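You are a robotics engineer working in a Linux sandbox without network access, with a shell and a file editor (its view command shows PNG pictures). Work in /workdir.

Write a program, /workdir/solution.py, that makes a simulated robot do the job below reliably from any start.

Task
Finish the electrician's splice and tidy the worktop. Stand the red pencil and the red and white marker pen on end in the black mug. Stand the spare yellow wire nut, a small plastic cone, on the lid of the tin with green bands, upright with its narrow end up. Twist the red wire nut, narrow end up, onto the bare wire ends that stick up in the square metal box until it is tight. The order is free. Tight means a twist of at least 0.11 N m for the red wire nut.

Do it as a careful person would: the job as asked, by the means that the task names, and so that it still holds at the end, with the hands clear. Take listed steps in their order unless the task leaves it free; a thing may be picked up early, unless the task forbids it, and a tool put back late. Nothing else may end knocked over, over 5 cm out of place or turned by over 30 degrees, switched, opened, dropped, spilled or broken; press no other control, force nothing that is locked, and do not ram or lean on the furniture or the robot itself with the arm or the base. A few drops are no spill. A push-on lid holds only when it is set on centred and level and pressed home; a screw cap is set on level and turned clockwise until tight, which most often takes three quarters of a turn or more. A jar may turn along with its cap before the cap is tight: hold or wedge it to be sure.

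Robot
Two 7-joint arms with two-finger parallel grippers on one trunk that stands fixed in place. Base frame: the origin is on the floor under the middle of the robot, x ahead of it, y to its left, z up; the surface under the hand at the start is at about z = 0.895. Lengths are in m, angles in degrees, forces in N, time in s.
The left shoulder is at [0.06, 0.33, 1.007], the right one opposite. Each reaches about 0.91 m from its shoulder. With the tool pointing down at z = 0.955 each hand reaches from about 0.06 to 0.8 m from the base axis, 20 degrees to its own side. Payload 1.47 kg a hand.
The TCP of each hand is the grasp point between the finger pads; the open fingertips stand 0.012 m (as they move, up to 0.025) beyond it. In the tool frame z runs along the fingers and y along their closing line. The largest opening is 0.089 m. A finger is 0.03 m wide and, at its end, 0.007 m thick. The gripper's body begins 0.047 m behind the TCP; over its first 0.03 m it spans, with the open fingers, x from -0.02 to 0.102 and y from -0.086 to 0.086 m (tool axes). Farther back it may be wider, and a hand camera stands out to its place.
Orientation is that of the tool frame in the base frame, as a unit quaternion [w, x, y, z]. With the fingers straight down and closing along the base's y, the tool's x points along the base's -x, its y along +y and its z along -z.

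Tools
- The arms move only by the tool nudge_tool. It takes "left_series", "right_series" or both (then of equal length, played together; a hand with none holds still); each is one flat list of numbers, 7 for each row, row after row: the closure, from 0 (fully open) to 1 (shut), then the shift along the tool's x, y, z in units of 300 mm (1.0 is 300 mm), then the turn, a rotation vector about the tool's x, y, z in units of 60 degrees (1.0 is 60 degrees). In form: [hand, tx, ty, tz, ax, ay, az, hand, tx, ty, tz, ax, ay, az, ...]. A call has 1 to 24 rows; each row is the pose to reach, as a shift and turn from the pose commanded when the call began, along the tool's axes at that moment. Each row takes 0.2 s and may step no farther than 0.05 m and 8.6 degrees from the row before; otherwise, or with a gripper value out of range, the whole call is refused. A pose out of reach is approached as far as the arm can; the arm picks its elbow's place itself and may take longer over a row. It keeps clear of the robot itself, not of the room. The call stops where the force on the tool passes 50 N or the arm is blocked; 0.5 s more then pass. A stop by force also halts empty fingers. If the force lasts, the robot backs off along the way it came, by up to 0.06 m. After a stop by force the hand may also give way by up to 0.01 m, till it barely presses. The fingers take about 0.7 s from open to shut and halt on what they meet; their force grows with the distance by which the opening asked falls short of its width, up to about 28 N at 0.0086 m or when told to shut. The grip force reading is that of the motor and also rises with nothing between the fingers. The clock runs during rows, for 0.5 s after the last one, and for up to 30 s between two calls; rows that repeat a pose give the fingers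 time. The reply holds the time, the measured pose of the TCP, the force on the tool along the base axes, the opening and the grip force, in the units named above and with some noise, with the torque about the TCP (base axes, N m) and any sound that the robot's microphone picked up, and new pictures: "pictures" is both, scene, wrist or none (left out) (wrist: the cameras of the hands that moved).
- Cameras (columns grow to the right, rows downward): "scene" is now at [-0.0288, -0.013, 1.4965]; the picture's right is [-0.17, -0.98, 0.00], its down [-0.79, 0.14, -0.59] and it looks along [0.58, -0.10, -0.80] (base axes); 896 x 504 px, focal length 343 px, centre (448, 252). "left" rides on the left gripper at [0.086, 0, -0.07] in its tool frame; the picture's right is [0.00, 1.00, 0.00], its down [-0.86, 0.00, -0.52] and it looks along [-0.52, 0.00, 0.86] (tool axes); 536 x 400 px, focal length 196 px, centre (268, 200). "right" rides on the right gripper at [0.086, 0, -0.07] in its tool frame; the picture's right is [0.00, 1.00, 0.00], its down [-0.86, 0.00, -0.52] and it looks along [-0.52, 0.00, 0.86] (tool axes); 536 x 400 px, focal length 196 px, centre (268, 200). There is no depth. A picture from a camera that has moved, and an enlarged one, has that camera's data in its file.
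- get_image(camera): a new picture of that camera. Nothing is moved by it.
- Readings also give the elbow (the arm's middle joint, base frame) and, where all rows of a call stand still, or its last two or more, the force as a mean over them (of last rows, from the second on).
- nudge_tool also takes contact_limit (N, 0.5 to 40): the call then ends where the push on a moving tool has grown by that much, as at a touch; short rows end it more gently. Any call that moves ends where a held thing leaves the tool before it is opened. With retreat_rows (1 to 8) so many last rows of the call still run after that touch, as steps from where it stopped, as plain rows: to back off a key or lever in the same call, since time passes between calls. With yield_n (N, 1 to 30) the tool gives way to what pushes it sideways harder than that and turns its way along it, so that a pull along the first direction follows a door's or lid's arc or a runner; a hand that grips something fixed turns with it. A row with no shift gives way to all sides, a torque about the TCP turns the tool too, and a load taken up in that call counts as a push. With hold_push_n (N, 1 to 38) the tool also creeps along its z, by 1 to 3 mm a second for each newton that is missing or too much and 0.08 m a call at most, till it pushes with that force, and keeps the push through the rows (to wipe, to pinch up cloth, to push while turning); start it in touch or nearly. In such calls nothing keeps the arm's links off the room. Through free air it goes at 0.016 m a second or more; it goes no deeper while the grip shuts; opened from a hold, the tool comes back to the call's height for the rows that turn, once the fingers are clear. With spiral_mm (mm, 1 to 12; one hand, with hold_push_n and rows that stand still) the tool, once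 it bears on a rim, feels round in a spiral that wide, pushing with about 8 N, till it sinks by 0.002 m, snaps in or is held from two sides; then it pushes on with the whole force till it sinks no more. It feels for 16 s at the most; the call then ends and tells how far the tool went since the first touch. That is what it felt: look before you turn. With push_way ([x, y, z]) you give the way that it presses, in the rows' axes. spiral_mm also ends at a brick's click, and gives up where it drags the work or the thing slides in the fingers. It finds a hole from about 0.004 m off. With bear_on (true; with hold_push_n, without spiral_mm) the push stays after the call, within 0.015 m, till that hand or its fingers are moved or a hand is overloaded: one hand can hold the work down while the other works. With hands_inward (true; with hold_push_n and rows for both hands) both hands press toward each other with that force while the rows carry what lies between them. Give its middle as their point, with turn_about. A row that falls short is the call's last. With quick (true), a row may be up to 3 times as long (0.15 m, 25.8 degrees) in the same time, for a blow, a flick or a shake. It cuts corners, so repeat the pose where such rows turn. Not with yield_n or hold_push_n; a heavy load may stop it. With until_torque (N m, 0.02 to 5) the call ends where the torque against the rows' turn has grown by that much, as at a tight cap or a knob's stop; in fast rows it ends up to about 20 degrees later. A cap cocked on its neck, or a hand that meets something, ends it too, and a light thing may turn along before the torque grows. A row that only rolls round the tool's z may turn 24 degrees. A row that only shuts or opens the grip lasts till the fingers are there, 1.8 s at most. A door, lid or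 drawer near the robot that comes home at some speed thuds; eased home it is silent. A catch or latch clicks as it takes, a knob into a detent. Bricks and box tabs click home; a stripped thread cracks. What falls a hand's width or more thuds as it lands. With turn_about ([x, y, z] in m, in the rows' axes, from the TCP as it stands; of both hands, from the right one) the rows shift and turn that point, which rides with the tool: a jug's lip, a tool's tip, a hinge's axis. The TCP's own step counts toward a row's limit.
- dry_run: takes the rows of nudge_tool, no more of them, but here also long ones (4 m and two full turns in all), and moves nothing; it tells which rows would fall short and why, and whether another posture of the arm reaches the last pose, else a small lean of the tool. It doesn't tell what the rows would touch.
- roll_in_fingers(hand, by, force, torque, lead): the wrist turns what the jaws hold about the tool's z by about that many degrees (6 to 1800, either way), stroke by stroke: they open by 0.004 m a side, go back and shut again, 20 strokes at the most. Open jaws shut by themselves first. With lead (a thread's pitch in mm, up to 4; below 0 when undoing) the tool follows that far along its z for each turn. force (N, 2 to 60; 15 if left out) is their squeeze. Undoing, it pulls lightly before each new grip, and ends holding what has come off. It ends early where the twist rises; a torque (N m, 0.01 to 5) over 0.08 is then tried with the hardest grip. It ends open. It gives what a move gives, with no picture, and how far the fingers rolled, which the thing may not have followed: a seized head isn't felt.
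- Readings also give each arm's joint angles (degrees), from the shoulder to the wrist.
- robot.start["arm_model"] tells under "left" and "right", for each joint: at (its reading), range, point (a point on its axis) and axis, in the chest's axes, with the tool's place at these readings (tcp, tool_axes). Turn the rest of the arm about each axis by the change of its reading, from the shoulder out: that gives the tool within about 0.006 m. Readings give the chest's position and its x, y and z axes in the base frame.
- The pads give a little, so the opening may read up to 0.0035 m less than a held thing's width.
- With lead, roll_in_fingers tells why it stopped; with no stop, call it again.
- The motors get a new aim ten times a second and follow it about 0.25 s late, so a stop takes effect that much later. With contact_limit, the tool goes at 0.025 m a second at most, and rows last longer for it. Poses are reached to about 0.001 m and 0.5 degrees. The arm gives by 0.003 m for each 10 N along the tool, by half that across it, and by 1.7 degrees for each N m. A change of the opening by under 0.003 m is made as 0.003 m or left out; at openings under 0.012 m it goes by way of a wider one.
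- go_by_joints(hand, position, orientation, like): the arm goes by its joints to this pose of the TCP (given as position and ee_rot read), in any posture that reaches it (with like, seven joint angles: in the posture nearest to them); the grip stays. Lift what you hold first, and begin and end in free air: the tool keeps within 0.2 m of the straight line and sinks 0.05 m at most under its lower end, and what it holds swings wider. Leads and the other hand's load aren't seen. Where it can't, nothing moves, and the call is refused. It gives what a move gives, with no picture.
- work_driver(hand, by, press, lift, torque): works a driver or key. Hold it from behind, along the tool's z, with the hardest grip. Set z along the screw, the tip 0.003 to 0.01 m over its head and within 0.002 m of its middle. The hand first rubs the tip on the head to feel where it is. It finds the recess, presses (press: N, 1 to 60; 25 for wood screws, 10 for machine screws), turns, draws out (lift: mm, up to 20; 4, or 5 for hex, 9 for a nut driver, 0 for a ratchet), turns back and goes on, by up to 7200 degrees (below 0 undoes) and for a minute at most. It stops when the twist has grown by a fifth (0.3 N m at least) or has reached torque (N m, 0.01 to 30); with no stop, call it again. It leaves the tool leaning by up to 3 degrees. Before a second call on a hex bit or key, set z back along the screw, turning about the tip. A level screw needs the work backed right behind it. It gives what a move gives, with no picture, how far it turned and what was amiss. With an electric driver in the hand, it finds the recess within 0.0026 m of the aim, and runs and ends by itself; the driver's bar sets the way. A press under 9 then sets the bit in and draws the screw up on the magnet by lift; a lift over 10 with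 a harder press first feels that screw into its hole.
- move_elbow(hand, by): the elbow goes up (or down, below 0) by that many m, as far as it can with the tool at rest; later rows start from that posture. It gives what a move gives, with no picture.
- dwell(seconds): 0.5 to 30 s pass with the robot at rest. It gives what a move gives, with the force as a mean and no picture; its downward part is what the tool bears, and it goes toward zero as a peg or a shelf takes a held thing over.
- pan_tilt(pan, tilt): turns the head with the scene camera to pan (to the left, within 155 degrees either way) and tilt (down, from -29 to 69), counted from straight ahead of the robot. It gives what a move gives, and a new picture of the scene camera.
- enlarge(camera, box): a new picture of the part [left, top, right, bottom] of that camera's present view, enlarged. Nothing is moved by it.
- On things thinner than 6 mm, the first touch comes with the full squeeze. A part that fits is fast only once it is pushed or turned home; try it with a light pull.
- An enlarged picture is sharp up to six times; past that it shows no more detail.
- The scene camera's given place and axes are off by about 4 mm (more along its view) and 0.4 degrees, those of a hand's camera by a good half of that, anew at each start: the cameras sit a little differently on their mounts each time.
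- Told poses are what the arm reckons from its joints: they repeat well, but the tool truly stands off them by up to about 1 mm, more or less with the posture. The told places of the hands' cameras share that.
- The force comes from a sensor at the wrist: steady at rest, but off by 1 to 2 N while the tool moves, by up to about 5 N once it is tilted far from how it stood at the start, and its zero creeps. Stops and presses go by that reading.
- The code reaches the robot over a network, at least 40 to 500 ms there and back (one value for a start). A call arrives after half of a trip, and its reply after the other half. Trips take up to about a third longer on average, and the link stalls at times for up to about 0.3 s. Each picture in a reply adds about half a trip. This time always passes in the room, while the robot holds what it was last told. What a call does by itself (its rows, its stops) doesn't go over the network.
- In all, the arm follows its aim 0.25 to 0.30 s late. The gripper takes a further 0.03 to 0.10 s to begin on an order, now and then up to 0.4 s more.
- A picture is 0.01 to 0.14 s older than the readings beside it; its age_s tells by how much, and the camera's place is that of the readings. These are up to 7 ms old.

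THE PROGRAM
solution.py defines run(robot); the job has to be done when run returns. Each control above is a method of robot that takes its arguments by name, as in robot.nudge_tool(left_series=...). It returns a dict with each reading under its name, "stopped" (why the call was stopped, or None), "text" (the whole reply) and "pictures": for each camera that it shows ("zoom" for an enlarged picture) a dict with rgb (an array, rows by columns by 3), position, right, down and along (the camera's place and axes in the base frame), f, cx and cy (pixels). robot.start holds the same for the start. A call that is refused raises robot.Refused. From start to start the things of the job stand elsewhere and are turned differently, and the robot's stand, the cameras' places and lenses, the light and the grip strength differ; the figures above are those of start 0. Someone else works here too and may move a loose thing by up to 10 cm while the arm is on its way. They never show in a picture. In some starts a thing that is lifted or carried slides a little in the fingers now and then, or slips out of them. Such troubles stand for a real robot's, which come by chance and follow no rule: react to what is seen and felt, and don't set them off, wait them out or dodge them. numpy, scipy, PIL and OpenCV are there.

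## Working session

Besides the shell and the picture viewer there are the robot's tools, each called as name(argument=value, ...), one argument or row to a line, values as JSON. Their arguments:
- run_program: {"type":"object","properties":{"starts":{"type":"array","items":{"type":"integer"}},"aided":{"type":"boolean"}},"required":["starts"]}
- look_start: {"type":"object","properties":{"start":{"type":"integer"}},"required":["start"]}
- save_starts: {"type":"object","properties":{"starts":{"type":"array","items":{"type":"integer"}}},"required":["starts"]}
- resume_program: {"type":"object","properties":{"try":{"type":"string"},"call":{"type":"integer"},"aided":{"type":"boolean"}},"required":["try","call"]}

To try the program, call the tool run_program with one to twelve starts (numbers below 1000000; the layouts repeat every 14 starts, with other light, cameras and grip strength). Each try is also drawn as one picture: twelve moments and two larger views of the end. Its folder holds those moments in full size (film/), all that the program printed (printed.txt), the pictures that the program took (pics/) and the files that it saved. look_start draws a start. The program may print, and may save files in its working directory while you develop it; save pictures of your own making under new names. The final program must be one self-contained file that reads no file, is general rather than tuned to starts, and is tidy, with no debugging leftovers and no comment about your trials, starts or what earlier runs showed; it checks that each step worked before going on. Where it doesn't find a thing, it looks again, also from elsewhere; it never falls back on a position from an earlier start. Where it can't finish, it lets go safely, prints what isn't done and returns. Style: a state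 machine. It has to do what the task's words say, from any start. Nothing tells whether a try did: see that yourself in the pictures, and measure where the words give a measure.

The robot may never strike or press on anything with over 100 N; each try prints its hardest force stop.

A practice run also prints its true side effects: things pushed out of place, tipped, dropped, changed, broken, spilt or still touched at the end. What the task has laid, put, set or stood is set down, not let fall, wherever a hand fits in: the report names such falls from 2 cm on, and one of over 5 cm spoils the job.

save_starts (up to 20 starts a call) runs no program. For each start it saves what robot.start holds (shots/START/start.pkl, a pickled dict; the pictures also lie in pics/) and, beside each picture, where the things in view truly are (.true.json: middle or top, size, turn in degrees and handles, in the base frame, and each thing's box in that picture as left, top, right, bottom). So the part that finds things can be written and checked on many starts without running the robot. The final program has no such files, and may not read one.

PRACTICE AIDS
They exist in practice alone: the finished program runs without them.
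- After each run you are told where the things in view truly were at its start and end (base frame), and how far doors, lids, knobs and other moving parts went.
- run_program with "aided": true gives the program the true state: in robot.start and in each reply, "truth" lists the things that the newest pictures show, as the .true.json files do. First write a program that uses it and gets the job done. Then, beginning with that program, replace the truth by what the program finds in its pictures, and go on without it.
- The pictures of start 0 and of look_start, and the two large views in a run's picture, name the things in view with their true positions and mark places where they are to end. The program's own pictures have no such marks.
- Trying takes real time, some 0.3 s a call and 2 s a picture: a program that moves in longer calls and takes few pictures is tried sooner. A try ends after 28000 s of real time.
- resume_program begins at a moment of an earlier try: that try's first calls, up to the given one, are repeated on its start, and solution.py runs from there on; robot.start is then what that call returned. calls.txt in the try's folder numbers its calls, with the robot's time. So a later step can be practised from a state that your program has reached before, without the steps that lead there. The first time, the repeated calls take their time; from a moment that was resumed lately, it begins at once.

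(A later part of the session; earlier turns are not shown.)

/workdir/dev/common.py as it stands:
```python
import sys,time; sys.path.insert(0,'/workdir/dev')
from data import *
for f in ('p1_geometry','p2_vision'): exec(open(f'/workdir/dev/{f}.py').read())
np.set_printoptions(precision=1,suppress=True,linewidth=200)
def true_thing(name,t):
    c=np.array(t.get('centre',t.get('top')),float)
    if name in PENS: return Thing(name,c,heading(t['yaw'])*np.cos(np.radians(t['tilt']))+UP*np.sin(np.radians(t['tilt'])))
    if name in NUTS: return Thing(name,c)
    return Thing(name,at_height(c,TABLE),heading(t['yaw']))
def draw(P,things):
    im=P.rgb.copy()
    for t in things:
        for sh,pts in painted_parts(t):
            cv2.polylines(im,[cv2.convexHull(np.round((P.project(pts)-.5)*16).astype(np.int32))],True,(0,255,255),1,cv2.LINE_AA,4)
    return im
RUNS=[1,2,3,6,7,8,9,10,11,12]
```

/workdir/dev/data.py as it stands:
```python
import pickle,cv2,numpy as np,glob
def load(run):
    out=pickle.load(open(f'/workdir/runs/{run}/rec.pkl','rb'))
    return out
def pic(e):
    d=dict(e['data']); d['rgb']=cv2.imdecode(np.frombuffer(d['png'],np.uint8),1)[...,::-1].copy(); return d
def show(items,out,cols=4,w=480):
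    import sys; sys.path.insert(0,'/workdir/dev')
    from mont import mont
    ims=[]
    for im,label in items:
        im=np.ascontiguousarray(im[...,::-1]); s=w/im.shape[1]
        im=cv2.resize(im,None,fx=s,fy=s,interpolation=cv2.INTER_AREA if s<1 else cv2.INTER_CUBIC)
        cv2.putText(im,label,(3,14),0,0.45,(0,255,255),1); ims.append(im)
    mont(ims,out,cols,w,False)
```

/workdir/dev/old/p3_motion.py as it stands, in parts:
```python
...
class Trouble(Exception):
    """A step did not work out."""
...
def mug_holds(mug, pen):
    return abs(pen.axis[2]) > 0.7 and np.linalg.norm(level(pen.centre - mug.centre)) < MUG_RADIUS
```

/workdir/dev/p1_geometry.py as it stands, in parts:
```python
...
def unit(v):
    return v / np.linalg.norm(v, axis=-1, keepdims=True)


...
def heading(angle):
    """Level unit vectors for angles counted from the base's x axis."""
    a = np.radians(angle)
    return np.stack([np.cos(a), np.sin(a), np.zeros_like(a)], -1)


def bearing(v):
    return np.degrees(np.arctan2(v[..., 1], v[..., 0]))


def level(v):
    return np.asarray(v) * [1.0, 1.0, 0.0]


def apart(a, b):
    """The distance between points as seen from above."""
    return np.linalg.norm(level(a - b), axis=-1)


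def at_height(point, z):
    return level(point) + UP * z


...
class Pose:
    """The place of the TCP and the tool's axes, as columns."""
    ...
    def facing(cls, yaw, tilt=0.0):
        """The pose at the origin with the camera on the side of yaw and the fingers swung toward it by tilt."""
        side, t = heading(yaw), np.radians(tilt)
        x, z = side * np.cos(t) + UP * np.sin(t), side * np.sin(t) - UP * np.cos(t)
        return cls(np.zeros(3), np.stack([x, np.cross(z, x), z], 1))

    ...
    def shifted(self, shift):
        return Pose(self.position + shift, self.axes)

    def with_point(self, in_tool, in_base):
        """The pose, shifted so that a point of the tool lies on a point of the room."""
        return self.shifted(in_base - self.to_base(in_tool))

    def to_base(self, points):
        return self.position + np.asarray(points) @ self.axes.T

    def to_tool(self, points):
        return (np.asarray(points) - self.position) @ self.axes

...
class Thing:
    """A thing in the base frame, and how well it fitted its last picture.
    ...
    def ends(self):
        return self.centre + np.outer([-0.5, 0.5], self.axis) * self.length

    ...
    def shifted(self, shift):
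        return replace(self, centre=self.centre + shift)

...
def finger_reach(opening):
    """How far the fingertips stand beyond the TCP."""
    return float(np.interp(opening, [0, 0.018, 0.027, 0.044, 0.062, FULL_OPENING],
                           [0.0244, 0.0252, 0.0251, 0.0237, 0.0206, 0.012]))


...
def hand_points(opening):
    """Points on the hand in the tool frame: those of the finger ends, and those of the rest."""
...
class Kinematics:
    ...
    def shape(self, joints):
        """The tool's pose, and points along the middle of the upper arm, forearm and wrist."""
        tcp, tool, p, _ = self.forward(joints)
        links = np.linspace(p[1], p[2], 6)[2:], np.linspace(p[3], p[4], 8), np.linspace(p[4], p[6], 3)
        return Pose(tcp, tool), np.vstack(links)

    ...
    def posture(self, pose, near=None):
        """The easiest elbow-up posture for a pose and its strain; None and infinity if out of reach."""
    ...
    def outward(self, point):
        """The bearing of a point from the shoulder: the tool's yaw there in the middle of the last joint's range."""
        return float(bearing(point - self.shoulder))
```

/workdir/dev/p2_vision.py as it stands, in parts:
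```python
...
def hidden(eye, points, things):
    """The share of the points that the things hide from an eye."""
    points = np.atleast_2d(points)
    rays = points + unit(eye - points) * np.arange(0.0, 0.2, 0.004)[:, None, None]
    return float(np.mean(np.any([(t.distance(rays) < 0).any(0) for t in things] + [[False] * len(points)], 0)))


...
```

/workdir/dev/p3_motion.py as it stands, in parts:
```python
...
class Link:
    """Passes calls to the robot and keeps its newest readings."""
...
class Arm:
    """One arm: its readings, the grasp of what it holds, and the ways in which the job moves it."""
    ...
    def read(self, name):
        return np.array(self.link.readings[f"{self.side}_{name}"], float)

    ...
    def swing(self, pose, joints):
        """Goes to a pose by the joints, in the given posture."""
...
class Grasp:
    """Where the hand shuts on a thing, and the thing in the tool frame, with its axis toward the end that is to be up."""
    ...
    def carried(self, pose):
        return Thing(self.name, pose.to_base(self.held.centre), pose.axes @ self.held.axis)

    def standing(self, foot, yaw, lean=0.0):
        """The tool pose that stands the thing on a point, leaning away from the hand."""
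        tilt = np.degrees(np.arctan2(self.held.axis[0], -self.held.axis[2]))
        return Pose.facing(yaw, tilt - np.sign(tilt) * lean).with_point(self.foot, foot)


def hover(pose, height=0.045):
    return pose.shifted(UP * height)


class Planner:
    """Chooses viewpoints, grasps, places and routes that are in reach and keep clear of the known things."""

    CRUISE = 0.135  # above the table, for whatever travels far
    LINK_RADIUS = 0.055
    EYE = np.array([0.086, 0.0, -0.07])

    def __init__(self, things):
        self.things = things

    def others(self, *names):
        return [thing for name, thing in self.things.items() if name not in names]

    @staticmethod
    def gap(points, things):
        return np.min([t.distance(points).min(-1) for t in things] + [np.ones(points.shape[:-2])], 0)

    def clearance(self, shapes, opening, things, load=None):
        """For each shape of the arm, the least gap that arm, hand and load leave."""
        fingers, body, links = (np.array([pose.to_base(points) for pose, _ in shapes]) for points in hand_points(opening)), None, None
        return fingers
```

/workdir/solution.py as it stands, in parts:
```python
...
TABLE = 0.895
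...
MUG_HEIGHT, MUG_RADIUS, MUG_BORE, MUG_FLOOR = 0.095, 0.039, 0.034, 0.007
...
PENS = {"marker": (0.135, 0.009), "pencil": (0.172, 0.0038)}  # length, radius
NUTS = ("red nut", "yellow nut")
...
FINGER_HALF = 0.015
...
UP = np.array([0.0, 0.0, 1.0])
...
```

```bash
cd /workdir; python3 - <<'EOF'
p='/workdir/dev/p3_motion.py'; s=open(p).read()
i=s.index('    def clearance(self')
s=s[:i]+'''    def clearance(self, shapes, opening, things, load=None):
        """For each shape of the arm, the least gap that arm, hand and load leave."""
        fingers, body = (np.array([pose.to_base(points) for pose, _ in shapes]) for points in hand_points(round(opening, 3)))
        links = np.array([points for _, points in shapes])
        gaps = [self.gap(fingers, things), self.gap(body, things), body[..., 2].min(1) - TABLE,
                np.minimum(self.gap(links, things), links[..., 2].min(1) - TABLE) - self.LINK_RADIUS]
        if load:
            shaft = np.linspace(*load.held.ends, 12)
            gaps.append(self.gap(np.array([pose.to_base(shaft) for pose, _ in shapes]), things) - load.held.radius)
        return np.min(gaps, 0)

    def cost(self, arm, poses, opening, things, room=0.025):
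        """How strained the arm is and how short of room in the worst of the poses; infinite if one can't be taken."""
        shapes, strains = [], []
        for pose in poses:
            joints, strain = arm.model.posture(pose)
            if joints is None:
                return np.inf
            shapes.append(arm.model.shape(joints))
            strains.append(strain)
        gap = self.clearance(shapes, opening, things).min()
        return np.inf if gap < 0.001 else max(strains) + 6 * max(0.0, 1 - gap / room) ** 2

    def viewpoint(self, arm, spot, name):
        """The cost and the pose from which the hand's camera best looks down on a spot."""
        blockers, options = [t for t in self.others(name) if t.name in VESSELS], []
        for twist, tilt in itertools.product((0, 45, -45, 90, -90, 135, -135), (15, 0, 30, 45)):
            yaw = arm.model.outward(spot) + twist
            eye = at_height(spot, TABLE) + self.EYE_HEIGHT * (UP - heading(yaw) * np.tan(np.radians(tilt - 15)))
            pose = Pose.facing(yaw, tilt).with_point(self.EYE, eye)
            cost = self.cost(arm, [pose], arm.width, self.others(), 0.04) + ((tilt - 15) / 15) ** 2 + abs(twist) / 200
            if np.isfinite(cost):
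                options.append((cost + 10 * hidden(eye, at_height(spot, TABLE + 0.01) + RING[::3] * 0.015, blockers), pose))
        return min(options, key=lambda option: option[0], default=(np.inf, None))

    def route(self, arm, goal):
        """Postures on a clear way to a pose, each near enough to the one before to be reached in one swing."""
        start, (end, _) = arm.joints, arm.model.posture(goal)
        if end is None:
            raise Trouble(f"the place is out of the {arm.side} hand's reach")
        things = self.others(arm.load.name if arm.load else None)
        lowest = np.vstack([*hand_points(round(arm.width, 3)), *([arm.load.held.ends] if arm.load else [])])

        def raised(joints, height):
            pose = arm.model.shape(joints)[0]
            lift = TABLE + height - pose.to_base(lowest)[:, 2].min()
            inward = unit(level(arm.model.shoulder - pose.position))
            options = [(*arm.model.posture(pose.shifted(UP * lift + inward * pull), joints), pull)
                       for pull in np.arange(0, 0.2, 0.025)] if lift > 0.01 else []
            best = min(options, key=lambda option: max(option[1], 4.0) + option[2], default=[None])[0]
            return [] if best is None else [best]

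        def spaced(stops, step):
            return [q for a, b in zip(stops, stops[1:])
                    for q in np.linspace(a, b, int(max(abs(b - a) / step)) + 2)[1:]]

        def risk(stops):
            shapes = [arm.model.shape(q) for q in [start, *spaced(stops, self.SWING / 14)]]
            gaps = self.clearance(shapes, arm.width, things, arm.load)
            if gaps.min() < min(gaps[0], gaps[-1], 0.006) - 0.002:
                return np.inf
            points = np.array([pose.to_base(lowest) for pose, _ in shapes])
            gone, left = (np.linalg.norm(points - ends, axis=2).max(1) for ends in (points[0], points[-1]))
            wanted = np.minimum(0.035, np.minimum(gaps[0] + 0.15 * gone, gaps[-1] + 0.15 * left))
            aside = np.minimum(apart(points, points[0]), apart(points, points[-1]))
            floor = TABLE + np.clip(2 * aside, 0.005, self.CRUISE)
            return 100 * (wanted - gaps).max() + 30 * max(0.0, (floor - points[..., 2]).max())

        best, best_cost = None, np.inf
        for height in (0.0, *(self.CRUISE + np.arange(0.01, 0.2, 0.04))):
            first, last = raised(start, height), raised(end, height)
            for stops in {len(a) + 2 * len(b): [start, *a, *b, end] for a in ([], first) for b in ([], last)}.values():
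                cost = risk(stops) + 0.15 * len(stops) + height
                if cost < best_cost:
                    best, best_cost = stops, cost
            if best_cost < 0.7 + height:
                break
        if best is None:
            raise Trouble(f"no clear way for the {arm.side} hand")
        return spaced(best, self.SWING)

    @staticmethod
    def grasp(thing, point, yaw, tilt, axis):
        """The grasp that has a point of the thing in the middle of what the pads cover at its height."""
        opening = 2 * thing.radius + 0.022
        depth = point[2] - (thing.ends[0, 2] + 0.005 if thing.upright else TABLE)
        side, t = np.sign(tilt) or 1.0, np.radians(max(abs(tilt), 0.01))
        middle = (min(depth / np.tan(t), 2 * FINGER_HALF / np.cos(t) - depth * np.tan(t)) - depth * np.tan(t)) / 2
        corner = point - side * middle * heading(yaw) - depth * UP
        pose = Pose.facing(yaw, tilt).with_point([-side * FINGER_HALF, 0, finger_reach(opening)], corner)
        return Grasp(pose, opening, Thing(thing.name, pose.to_tool(thing.centre), axis @ pose.axes))

    def grasp_like(self, grasp, thing):
        """The grasp of the same kind for the thing as it is now seen."""
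        before = grasp.carried(grasp.pose)
        axis = thing.axis * np.sign(thing.axis @ before.axis)
        yaw = grasp.pose.yaw + (0.0 if thing.upright else bearing(axis) - bearing(before.axis))
        pose = Pose.facing(yaw, grasp.pose.tilt).with_point(grasp.held.centre, thing.centre)
        return replace(grasp, pose=pose)

    def grasps(self, arm, thing):
        """The possible grasps of a standing nut, or of a lying thing that is to be stood on end, best first."""
        if thing.upright:
            tilts = (0,) if thing.name == "red nut" else (0, 15, 30, -15)
            found = [self.grasp(thing, thing.centre, yaw, tilt, UP) for yaw in range(0, 360, 15) for tilt in tilts]
        else:
            found = [self.grasp(thing, thing.centre + axis * self.HOLD[thing.name], bearing(-axis * np.sign(tilt)), tilt, axis)
                     for axis in ((thing.axis, -thing.axis) if thing.name in PENS else (thing.axis,))
                     for tilt in (-25, -10, 10, 25, 35, 45, 55)]
        for grasp in found:
            liked = 0 if thing.upright else 40
            grasp.cost = ((grasp.pose.tilt - liked) / (25 if thing.upright else 50)) ** 2 + self.cost(
                arm, [grasp.pose, hover(grasp.pose)], grasp.opening, self.others(thing.name))
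        return sorted((g for g in found if np.isfinite(g.cost)), key=lambda g: g.cost)

    def on_tin(self, arm, grasp):
        """The cost and the pose that stands the held nut in the middle of the tin's lid."""
        poses = [grasp.standing(self.things["tin"].top, yaw) for yaw in range(0, 360, 15)]
        things = self.others(grasp.name, "tin")
        return min(((self.cost(arm, [p, hover(p)], grasp.opening, things), p) for p in poses), key=lambda option: option[0])

    def on_wire(self, arm, grasp, stroke):
        """The cost and the first pose of the best clockwise stroke that twists the held nut on the wire."""
        wire, things = self.things["box"].top, self.others(grasp.name, "box")
        yaws = arm.model.outward(wire) + np.arange(140.0, -141.0, -10.0)
        poses = [grasp.standing(wire - UP * 0.01, yaw) for yaw in yaws]
        costs = [self.cost(arm, [p, hover(p)], grasp.opening, things) for p in poses]
        span = int(stroke / 10) + 1
        return min(((max(costs[i:i + span]), poses[i]) for i in range(len(poses) - span + 1)), key=lambda option: option[0])

    def in_mug(self, arm, grasp, step=10, shun=()):
        """The cost and the poses, over the mug and in it, that stand the held pen on its floor."""
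        mug, things = self.things["mug"], self.others(grasp.name)
        inside = [t for t in things if t.name in PENS and mug_holds(mug, t)]
        floor = mug.centre + UP * MUG_FLOOR
        rise = max([mug.top[2]] + [t.ends[:, 2].max() for t in inside]) + 0.025 - floor[2]
        offsets = np.vstack([np.zeros(3), *(RING * r for r in (0.007, 0.013, 0.019))])
        offsets = offsets[[all(apart(floor + o, spot) > 0.012 for spot in shun) for o in offsets]]
        best = (np.inf, None, None)
        for yaw, lean in itertools.product(range(0, 360, step), (0, 10, 16)):
            pose = grasp.standing(floor, yaw, lean)
            axis = grasp.carried(pose).axis
            shafts = (floor - level(axis) * MUG_HEIGHT / 2 + offsets)[:, None] + np.linspace(0, axis * rise / axis[2], 20)
            rooms = self.gap(shafts, [mug, *inside]) - grasp.held.radius
            pose = pose.shifted(shafts[rooms.argmax(), 0] - floor)
            above = pose.shifted(axis * rise / axis[2])
            cost = 150 * max(0.0, 0.014 - rooms.max()) + (pose.tilt / 70) ** 4 + (0.0 if lean or inside else 1.0)
            if cost < best[0]:
                cost += self.cost(arm, [pose, above], grasp.opening, things, 0.018)
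            if cost < best[0]:
                best = (cost, above, pose)
        return best
'''
s=s.replace('''    EYE = np.array([0.086, 0.0, -0.07])
''','''    EYE, EYE_HEIGHT = np.array([0.086, 0.0, -0.07]), 0.28  # the hand's camera: in the tool frame, above the table
    SWING = np.array([45.0, 45, 45, 45, 60, 60, 100])  # the most that each joint turns in one call
    HOLD = {"marker": 0.052, "pencil": 0.056, "red nut": -0.004, "yellow nut": -0.004}  # from the middle, lying
''')
open(p,'w').write(s)
EOF
cat > dev/t_plan.py <<'EOF'
exec(open('/workdir/dev/common.py').read()); exec(open('/workdir/dev/p3_motion.py').read())
import json
NAMES={'pencil':'pencil','marker pen':'marker','yellow wire nut':'yellow nut','red wire nut':'red nut','enamel tin':'tin','junction box':'box','mug2':'mug'}
def layout(s):
    out={}
    for k in (s,s+14):
        for f in glob.glob(f'/workdir/shots/{k}/pics/*.true.json'):
            for t in json.load(open(f))['things']:
                if t['name'] in NAMES: out.setdefault(NAMES[t['name']],true_thing(NAMES[t['name']],t))
    return out
class FakeRobot:
    def __init__(s,start): s.start=start
if __name__=='__main__':
  for s in range(14):
    st=pickle.load(open(f'/workdir/shots/{s}/start.pkl','rb')); link=Link(FakeRobot(st)); arms={h:Arm(link,h) for h in('left','right')}
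    things=layout(s); plan=Planner(things)
    if len(things)<7: print('missing',set(SIZES)-set(things))
    for name in NUTS+PENS:
        if name not in things: continue
        t0=time.time(); line=f'{s:2d} {name:10s} {things[name].centre[:2]*100} '
        for h,arm in arms.items():
            gs=plan.grasps(arm,things[name])
            if not gs: line+=f' | {h} none'; continue
            def dc(g):
                if name=='red nut': return plan.on_wire(arm,g,170)[:2]
                if name=='yellow nut': return plan.on_tin(arm,g)[:2]
                return plan.in_mug(arm,g,30)[::2]
            kinds={}
            for g in gs: kinds.setdefault(round(g.pose.tilt),g)
            res=[(g,*dc(g)) for g in kinds.values()]; g,c,p=min(res,key=lambda r:r[0].cost+r[1])
            line+=f' | {h} g{g.cost:.1f} tilt {g.pose.tilt:.0f} + {c:.1f}'
            if np.isfinite(c): line+=f' tilt {p.tilt:.0f} q {arm.model.posture(p)[0].round().astype(int)}'
        print(line,f'{time.time()-t0:.1f}s')
EOF
python3 dev/t_plan.py
```

```text
 0 red nut    [47.  5.]  | left g0.2 tilt 0 + 0.0 tilt 0 q [30 29  0 74  0 77 90] | right g0.0 tilt 0 + 0.1 tilt 0 q [ 33  35   0  65   0  80 -90] 0.2s
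 0 yellow nut [ 51.  -39.5]  | left none | right g0.4 tilt 15 + 0.0 tilt 15 q [-18  16  -2  87  15  72 -69] 0.2s
 0 marker     [45.6 22.3]  | left g0.8 tilt 55 + 0.4 tilt -25 q [-17  15   2  86   6 103  15] | right g0.4 tilt 10 + 3.6 tilt -80 q [50 54  9 56 95 33 69] 0.5s
 0 pencil     [ 38.4 -25.3]  | left g0.1 tilt 35 + 0.1 tilt -39 q [-19  19  -7  83  25 111  36] | right g0.8 tilt 10 + 3.9 tilt -80 q [38 55 32 58 75 24 72] 0.5s
 1 red nut    [52. 10.]  | left g0.9 tilt 0 + 0.0 tilt 0 q [16 22  0 85  0 73 90] | right g0.7 tilt 0 + inf 0.1s
 1 yellow nut [ 60.3 -10.9]  | left g9.7 tilt 30 + 0.0 tilt 30 q [ 33   6   4 107 -18  40  33] | right g0.4 tilt -15 + 0.0 tilt -15 q [26 25  0 71 15 85 84] 0.4s
 1 marker     [51.9 35.4]  | left g0.7 tilt 55 + 0.4 tilt -25 q [-14  15   4  89  24  81  75] | right g0.1 tilt 35 + 3.3 tilt -55 q [ 64  49 -23  63  58  23 132] 0.4s
 1 pencil     [ 48.7 -23.3]  | left none | right g0.4 tilt 10 + 3.4 tilt -70 q [ 56  49  -9  60 -74  17 -93] 0.2s
 2 red nut    [52. 10.]  | left g0.0 tilt 0 + 0.0 tilt 0 q [-3 17  0 91  0 71 90] | right g0.0 tilt 0 + inf 0.1s
 2 yellow nut [ 49.8 -30.4]  | left g2.5 tilt 30 + inf | right g0.5 tilt -15 + 0.0 tilt -15 q [  8  22  -3  74 -11  92 -54] 0.3s
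 2 marker     [60.1 14.1]  | left g0.3 tilt 45 + 0.6 tilt -35 q [-28  11   5  95  20 103  36] | right g0.1 tilt 25 + 2.5 tilt -65 q [56 47  1 63 73 31 93] 0.5s
 2 pencil     [59.4 -6.2]  | left g0.2 tilt 45 + 0.0 tilt -29 q [-16  11   1  88   7 108  15] | right g0.6 tilt 25 + 2.2 tilt -65 q [52 45  8 64 67 29 96] 0.4s
 3 red nut    [52. 10.]  | left g0.8 tilt 0 + 0.0 tilt 0 q [18 30  0 72  0 77 90] | right g0.8 tilt 0 + inf 0.1s
 3 yellow nut [ 50.4 -10.8]  | left g0.0 tilt 0 + inf | right g0.0 tilt 0 + 0.0 tilt 0 q [11  6 -8 98  1 77 18] 0.5s
 3 marker     [55.3 41.3]  | left g0.1 tilt 35 + 0.8 tilt -45 q [-11  17  -7  94  44  88  63] | right none 0.3s
 3 pencil     [58.   2.6]  | left g2.1 tilt 10 + 0.9 tilt -64 q [-31  22  12  94  54  94  60] | right g1.1 tilt 10 + 3.0 tilt -70 q [  31   47   36   69 -108   35  -87] 0.3s
 4 red nut    [57. 10.]  | left g0.0 tilt 0 + 0.5 tilt 0 q [ 10  -2   0 116   0  66  90] | right g0.1 tilt 0 + inf 0.1s
 4 yellow nut [55.7  4.2]  | left g0.4 tilt 15 + 0.0 tilt 15 q [46 28 -2 71 -3 67 15] | right g0.0 tilt 0 + 0.0 tilt 0 q [29 10 -8 92  1 78  6] 0.5s
 4 marker     [66.2 30.6]  | left g0.2 tilt 45 + 0.8 tilt -35 q [-28  19   4  91  34  53 108] | right none 0.3s
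 4 pencil     [66.4 -1.7]  | left g0.1 tilt 35 + 0.3 tilt -39 q [-25  19   0  91  40  54 105] | right none 0.2s
 5 red nut    [57. 15.]  | left g0.0 tilt 0 + 0.4 tilt 0 q [ 10  -2   0 116   0  66  90] | right none 0.1s
 5 yellow nut [59.4 -7. ]  | left g0.1 tilt 0 + inf | right g0.0 tilt 0 + 0.0 tilt 0 q [ -6  16   6  84  -2  80 -15] 0.4s
 5 marker     [61.  47.7]  | left g0.6 tilt 35 + 0.9 tilt -45 q [-18  24   5  87  47  63  87] | right none 0.2s
 5 pencil     [45.9  4.4]  | left g0.2 tilt 25 + 0.4 tilt -49 q [  7  23   8  87 -56  66 -84] | right g0.5 tilt 45 + inf 0.3s
 6 red nut    [52. 15.]  | left g0.0 tilt 0 + 0.0 tilt 0 q [13 27  0 78  0 76 90] | right g0.1 tilt 0 + inf 0.1s
 6 yellow nut [ 65.8 -28.7]  | left none | right g0.0 tilt 0 + 0.0 tilt 0 q [  1  -3   2 107   0  75  18] 0.3s
 6 marker     [64.3  7.3]  | left g0.2 tilt 45 + 0.6 tilt -35 q [ 10  14   3  90 -11 110 -18] | right g0.2 tilt 25 + 1.1 tilt -55 q [49 28  4 88 63 33 96] 0.5s
 6 pencil     [ 60.3 -18.1]  | left g3.8 tilt 55 + 0.0 tilt -19 q [ 12 -13   2 117 -18  81 -72] | right g1.0 tilt -10 + 1.4 tilt 64 q [ 36  29  21  89  71  27 -96] 0.5s
 7 red nut    [57.  5.]  | left g0.0 tilt 0 + 1.4 tilt 0 q [ 17  -1   0 115   0  66  90] | right g0.0 tilt 0 + inf 0.1s
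 7 yellow nut [ 46.6 -38.6]  | left g4.1 tilt 30 + inf | right g0.0 tilt 0 + 0.0 tilt 0 q [11 19 -2 80  1 81  9] 0.3s
 7 marker     [54.5 33.5]  | left g0.4 tilt 10 + 1.6 tilt -70 q [-43  31   9  87  66  83  63] | right g2.3 tilt 55 + inf 0.2s
 7 pencil     [51.6 -9.7]  | left g0.3 tilt 25 + 0.3 tilt -49 q [ -3  26   6  81 -52  81 -75] | right g0.6 tilt 45 + inf 0.2s
 8 red nut    [57. 10.]  | left g0.0 tilt 0 + 0.2 tilt 0 q [18 36  0 63  0 81 90] | right g0.1 tilt 0 + inf 0.1s
 8 yellow nut [57.8 -8.9]  | left g1.5 tilt 30 + 0.0 tilt 30 q [ 54  33  -3  70   8  48 -12] | right g0.0 tilt 0 + 0.1 tilt 0 q [ 20  -5 -11 109  -1  75 -21] 0.5s
 8 marker     [68.1 43.1]  | left g0.7 tilt 10 + 1.5 tilt -70 q [ 31  18  -4 103 -58 100 -51] | right none 0.3s
 8 pencil     [62.2 -6.2]  | left g0.1 tilt 35 + 0.1 tilt -39 q [-19  21   6  80  26 106  48] | right g0.5 tilt 35 + 1.7 tilt -55 q [  57   38    1   72  -53   29 -114] 0.4s
 9 red nut    [52. 10.]  | left g0.0 tilt 0 + 0.0 tilt 0 q [23 29  0 74  0 77 90] | right g0.0 tilt 0 + inf 0.1s
 9 yellow nut [ 55.5 -36.1]  | left none | right g0.4 tilt -15 + 0.0 tilt -15 q [ -2 -12   5 117 -13  80 -69] 0.3s
 9 marker     [45.8 17.7]  | left g0.4 tilt 10 + 1.5 tilt -70 q [ 20  33   3  80 -45 124 -42] | right g0.1 tilt 25 + 1.5 tilt -55 q [  56   40    6   71  -60   32 -108] 0.4s
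 9 pencil     [ 61.8 -22.1]  | left g2.3 tilt 55 + 0.0 tilt -25 q [-10  14   3  84   9 105  24] | right g0.2 tilt 25 + 1.4 tilt -55 q [  58   38    4   71  -57   32 -111] 0.2s
10 red nut    [52. 10.]  | left g0.0 tilt 0 + 0.1 tilt 0 q [21 35  0 65  0 80 90] | right g0.0 tilt 0 + inf 0.1s
10 yellow nut [ 45.  -33.8]  | left g3.0 tilt 30 + inf | right g0.4 tilt -15 + 0.0 tilt -15 q [  8  16  -2  82  -6  96 -24] 0.4s
10 marker     [52. 25.]  | left g0.3 tilt 45 + 0.6 tilt -35 q [-8 22  1 83 35 82 75] | right g0.3 tilt 35 + 2.8 tilt -55 q [  38   42   13   70  -59   24 -120] 0.5s
10 pencil     [ 56.4 -10.7]  | left g0.1 tilt 35 + 0.2 tilt -39 q [-9 22  1 81 38 85 75] | right g0.3 tilt 35 + 2.0 tilt -55 q [  40   40   12   71  -55   24 -123] 0.4s
11 red nut    [47. 15.]  | left g2.4 tilt 0 + 0.1 tilt 0 q [ 21  10   0 101   0  69  90] | right g2.3 tilt 0 + inf 0.1s
11 yellow nut [ 63.2 -16.5]  | left g1.4 tilt 30 + inf | right g0.0 tilt 0 + 0.0 tilt 0 q [-1 20  1 79  0 81  0] 0.4s
11 marker     [48.8 34.6]  | left g0.3 tilt 25 + 1.0 tilt -55 q [  2  28  -2  82 -46 101 -57] | right none 0.3s
11 pencil     [37.2 11.1]  | left g0.9 tilt 45 + 0.1 tilt -29 q [-13  17   4  85 -28  90 -66] | right g0.5 tilt 10 + inf 0.4s
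12 red nut    [52. 15.]  | left g0.8 tilt 0 + 0.0 tilt 0 q [18 23  0 84  0 74 90] | right g0.5 tilt 0 + inf 0.1s
12 yellow nut [ 52.2 -21.5]  | left g0.4 tilt 15 + inf | right g0.4 tilt -15 + 0.0 tilt -15 q [-3 19  0 77 -1 99 -3] 0.4s
12 marker     [55.4 46.7]  | left g0.4 tilt 35 + 0.8 tilt -45 q [ 24  22   0  86 -40  94 -60] | right none 0.2s
12 pencil     [47.6 18.7]  | left g1.1 tilt 45 + 0.1 tilt -29 q [ 21  16  -3  86 -27  88 -69] | right g1.7 tilt 25 + 1.0 tilt -55 q [  44   36    9   77  -57   24 -117] 0.5s
13 red nut    [52. 10.]  | left g0.0 tilt 0 + 0.0 tilt 0 q [19 34  0 67  0 79 90] | right g0.0 tilt 0 + inf 0.1s
13 yellow nut [ 42.5 -11.6]  | left g1.5 tilt 30 + 0.0 tilt 30 q [ 51  34   2  67 -16  52  30] | right g0.4 tilt 15 + 0.0 tilt 15 q [  8 -11   1 120   2  56  -6] 0.5s
13 marker     [51.9 43. ]  | left g0.1 tilt 25 + 1.0 tilt -55 q [-11  33  -1  72  42 112  51] | right none 0.2s
13 pencil     [56.8 -8.2]  | left g4.0 tilt 35 + 0.1 tilt -39 q [ -5  23  -1  77  32 103  54] | right g1.2 tilt -10 + 1.0 tilt 64 q [ 34  37  10  74  67  42 -93] 0.4s
```

```bash
cd /workdir; for r in 1 2 7 11; do grep -E "^stroke|more|^touch|on wire|sound" runs/009_start$r/printed.txt | head -13 | cut -c1-170; echo; done; head -c 1200 runs/009_start1/calls.txt
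```

```text
touch True [0.6223 0.1684 0.9631]
on wire [42] t64.9 q[ 20.  22.  -6.  84.   2.  74. 129.] w0.0151 F[0.1 0.3 0.4] off [0.2747 0.8835 0.1069] yaw -140.0 tilt 0 age 0
stroke 170.19060075173707 170.19060075173707 2.0000000000000018 0.01 None 51.0 178.0
stroke 170.02944521087142 340.2200459626085 3.5999999999999366 0.02 None -120.0 178.0
stroke 170.28622323026167 510.50626919287015 4.5999999999999375 0.02 None 70.0 178.0
stroke 25.212694383545355 535.7189635764155 5.299999999999971 -0.13 stopped in row 4 (left hand): the torque grew by the amount asked; the commanded pose is now the measu
  more 0.17 47.0 -179.0
  more 0.21 42.0 -180.0
  more 0.25 39.0 178.0
  more 0.21 39.0 178.0
touch True [ 0.566  -0.014   1.0158]
touch True [0.1976 0.3853 0.0894]
touch True [0.6048 0.3291 0.9028]

touch True [0.6224 0.3553 0.9625]
on wire [41] t65.5 q[-16.  18.  15.  91.  -5.  72. 133.] w0.0156 F[0.2 0.  0.4] off [ 0.8157  0.1824 -0.4944] yaw -16.0 tilt 0 age 0
stroke 170.16050758010493 170.16050758010493 1.7000000000000348 0.02 None 174.0 -88.0
stroke 169.90858052654988 340.0690881066548 3.2999999999999696 0.01 None 4.0 -88.0
stroke 169.80044788318457 509.8695359898394 4.7000000000000375 0.01 None -167.0 -88.0
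stroke 19.406392757888355 529.2759287477278 5.600000000000049 -0.09 stopped in row 4 (left hand): the torque grew by the amount asked; the commanded pose is now the measu
  more 0.09 176.0 -87.0
  more 0.14 171.0 -87.0
  more 0.2 166.0 -87.0
  more 0.21 162.0 -88.0
touch True [ 0.6068 -0.3272  1.0149]
touch True [0.6024 0.2853 0.5894]
touch True [0.4674 0.4116 0.9029]

touch True [0.5088 0.195  0.9628]
on wire [41] t69.7 q[  6.  -1.  11. 114.   0.  67. 130.] w0.0155 F[-0.1  0.4  0.2] off [-0.0672  0.1843 -0.1929] yaw -37.0 tilt 0 age 0
stroke 169.4051563489786 169.4051563489786 2.0000000000000018 0.01 None 154.0 -87.0
stroke 169.97166323351058 339.3768195824892 3.7000000000000366 0.02 None -17.0 -87.0
stroke 170.06955413206498 509.44637371455417 5.699999999999927 0.01 None 172.0 -87.0
stroke 19.677164792626627 529.1235385071808 6.000000000000005 -0.14 stopped in row 4 (left hand): the torque grew by the amount asked; the commanded pose is now the measu
  more 0.05 157.0 -83.0
  more 0.08 153.0 -83.0
  more 0.11 148.0 -84.0
  more 0.22 146.0 -84.0
touch True [ 0.6241 -0.2361  1.0143]
touch True [ 0.618  -0.0746  0.1894]

touch True [0.5504 0.1415 0.9625]
on wire [42] t65.3 q[ 24.  10.  -3. 101.   1.  69. 130.] w0.0158 F[-0.6  0.1 -0.1] off [ 0.6235 -0.2131 -0.4937] yaw -89.0 tilt 0 age 0
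stroke 170.2414684885125 170.2414684885125 1.7000000000000348 0.01 None 101.0 -168.0
stroke 169.73065835530258 339.9721268438151 3.2999999999999696 0.01 None -68.0 -168.0
stroke 170.14251585280678 510.1146426966219 5.000000000000004 0.02 None 121.0 -168.0
stroke 22.041292322590962 532.1559350192128 5.099999999999993 -0.16 stopped in row 4 (left hand): the torque grew by the amount asked; the commanded pose is now the measu
  more 0.2 92.0 -167.0
  more 0.22 91.0 -167.0
  more 0.16 91.0 -167.0
  more 0.12 91.0 -167.0
touch True [ 0.6339 -0.3328  1.014 ]
touch True [0.7226 0.3223 1.0894]

1 3.7 s nudge_tool
2 6.9 s nudge_tool
3 10.6 s nudge_tool
4 13.6 s nudge_tool
5 15.4 s go_by_joints
6 16.6 s pan_tilt
7 16.7 s enlarge
8 16.9 s enlarge
9 17.0 s enlarge
10 17.2 s get_image
11 17.3 s get_image
12 21.5 s nudge_tool
13 21.6 s get_image
14 21.7 s enlarge
15 23.8 s nudge_tool
16 23.9 s get_image
17 24.1 s enlarge
18 25.6 s nudge_tool
19 29.3 s nudge_tool
20 31.1 s nudge_tool
21 31.2 s enlarge
22 32.9 s nudge_tool
23 34.1 s nudge_tool
24 35.3 s nudge_tool
25 36.5 s nudge_tool
26 37.9 s nudge_tool
27 38.0 s enlarge
28 39.7 s nudge_tool
29 39.8 s enlarge
30 43.9 s nudge_tool
31 47.5 s nudge_tool
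32 47.6 s enlarge
33 51.3 s nudge_tool
34 55.2 s nudge_tool
35 55.3 s enlarge
36 55.4 s enlarge
37 57.7 s nudge_tool
38 59.1 s nudge_tool
39 60.3 s nudge_tool
40 61.5 s nudge_tool
41 62.7 s nudge_tool
42 64.9 s nudge_tool
43 68.9 s nudge_tool
44 70.5 s nudge_tool
45 73.9 s nudge_tool
46 77.2 s nudge_tool
47 78.4 s nudge_tool
48 79.6 s nudge_tool
49 80.8 s nudge_tool
50 82.2 s nudge_tool
51 86.3 s nudge_tool
52 87.9 s nudge_tool
53 91.3 s nudge_tool
54 94.5 s nudge_tool
55 95.7 s nudge_tool
56 96.9 s nudge_tool
57 98.2 s nudge_tool
58 99.4 s nudge_tool
59 103.4 s nudge_tool
60 105.2
```

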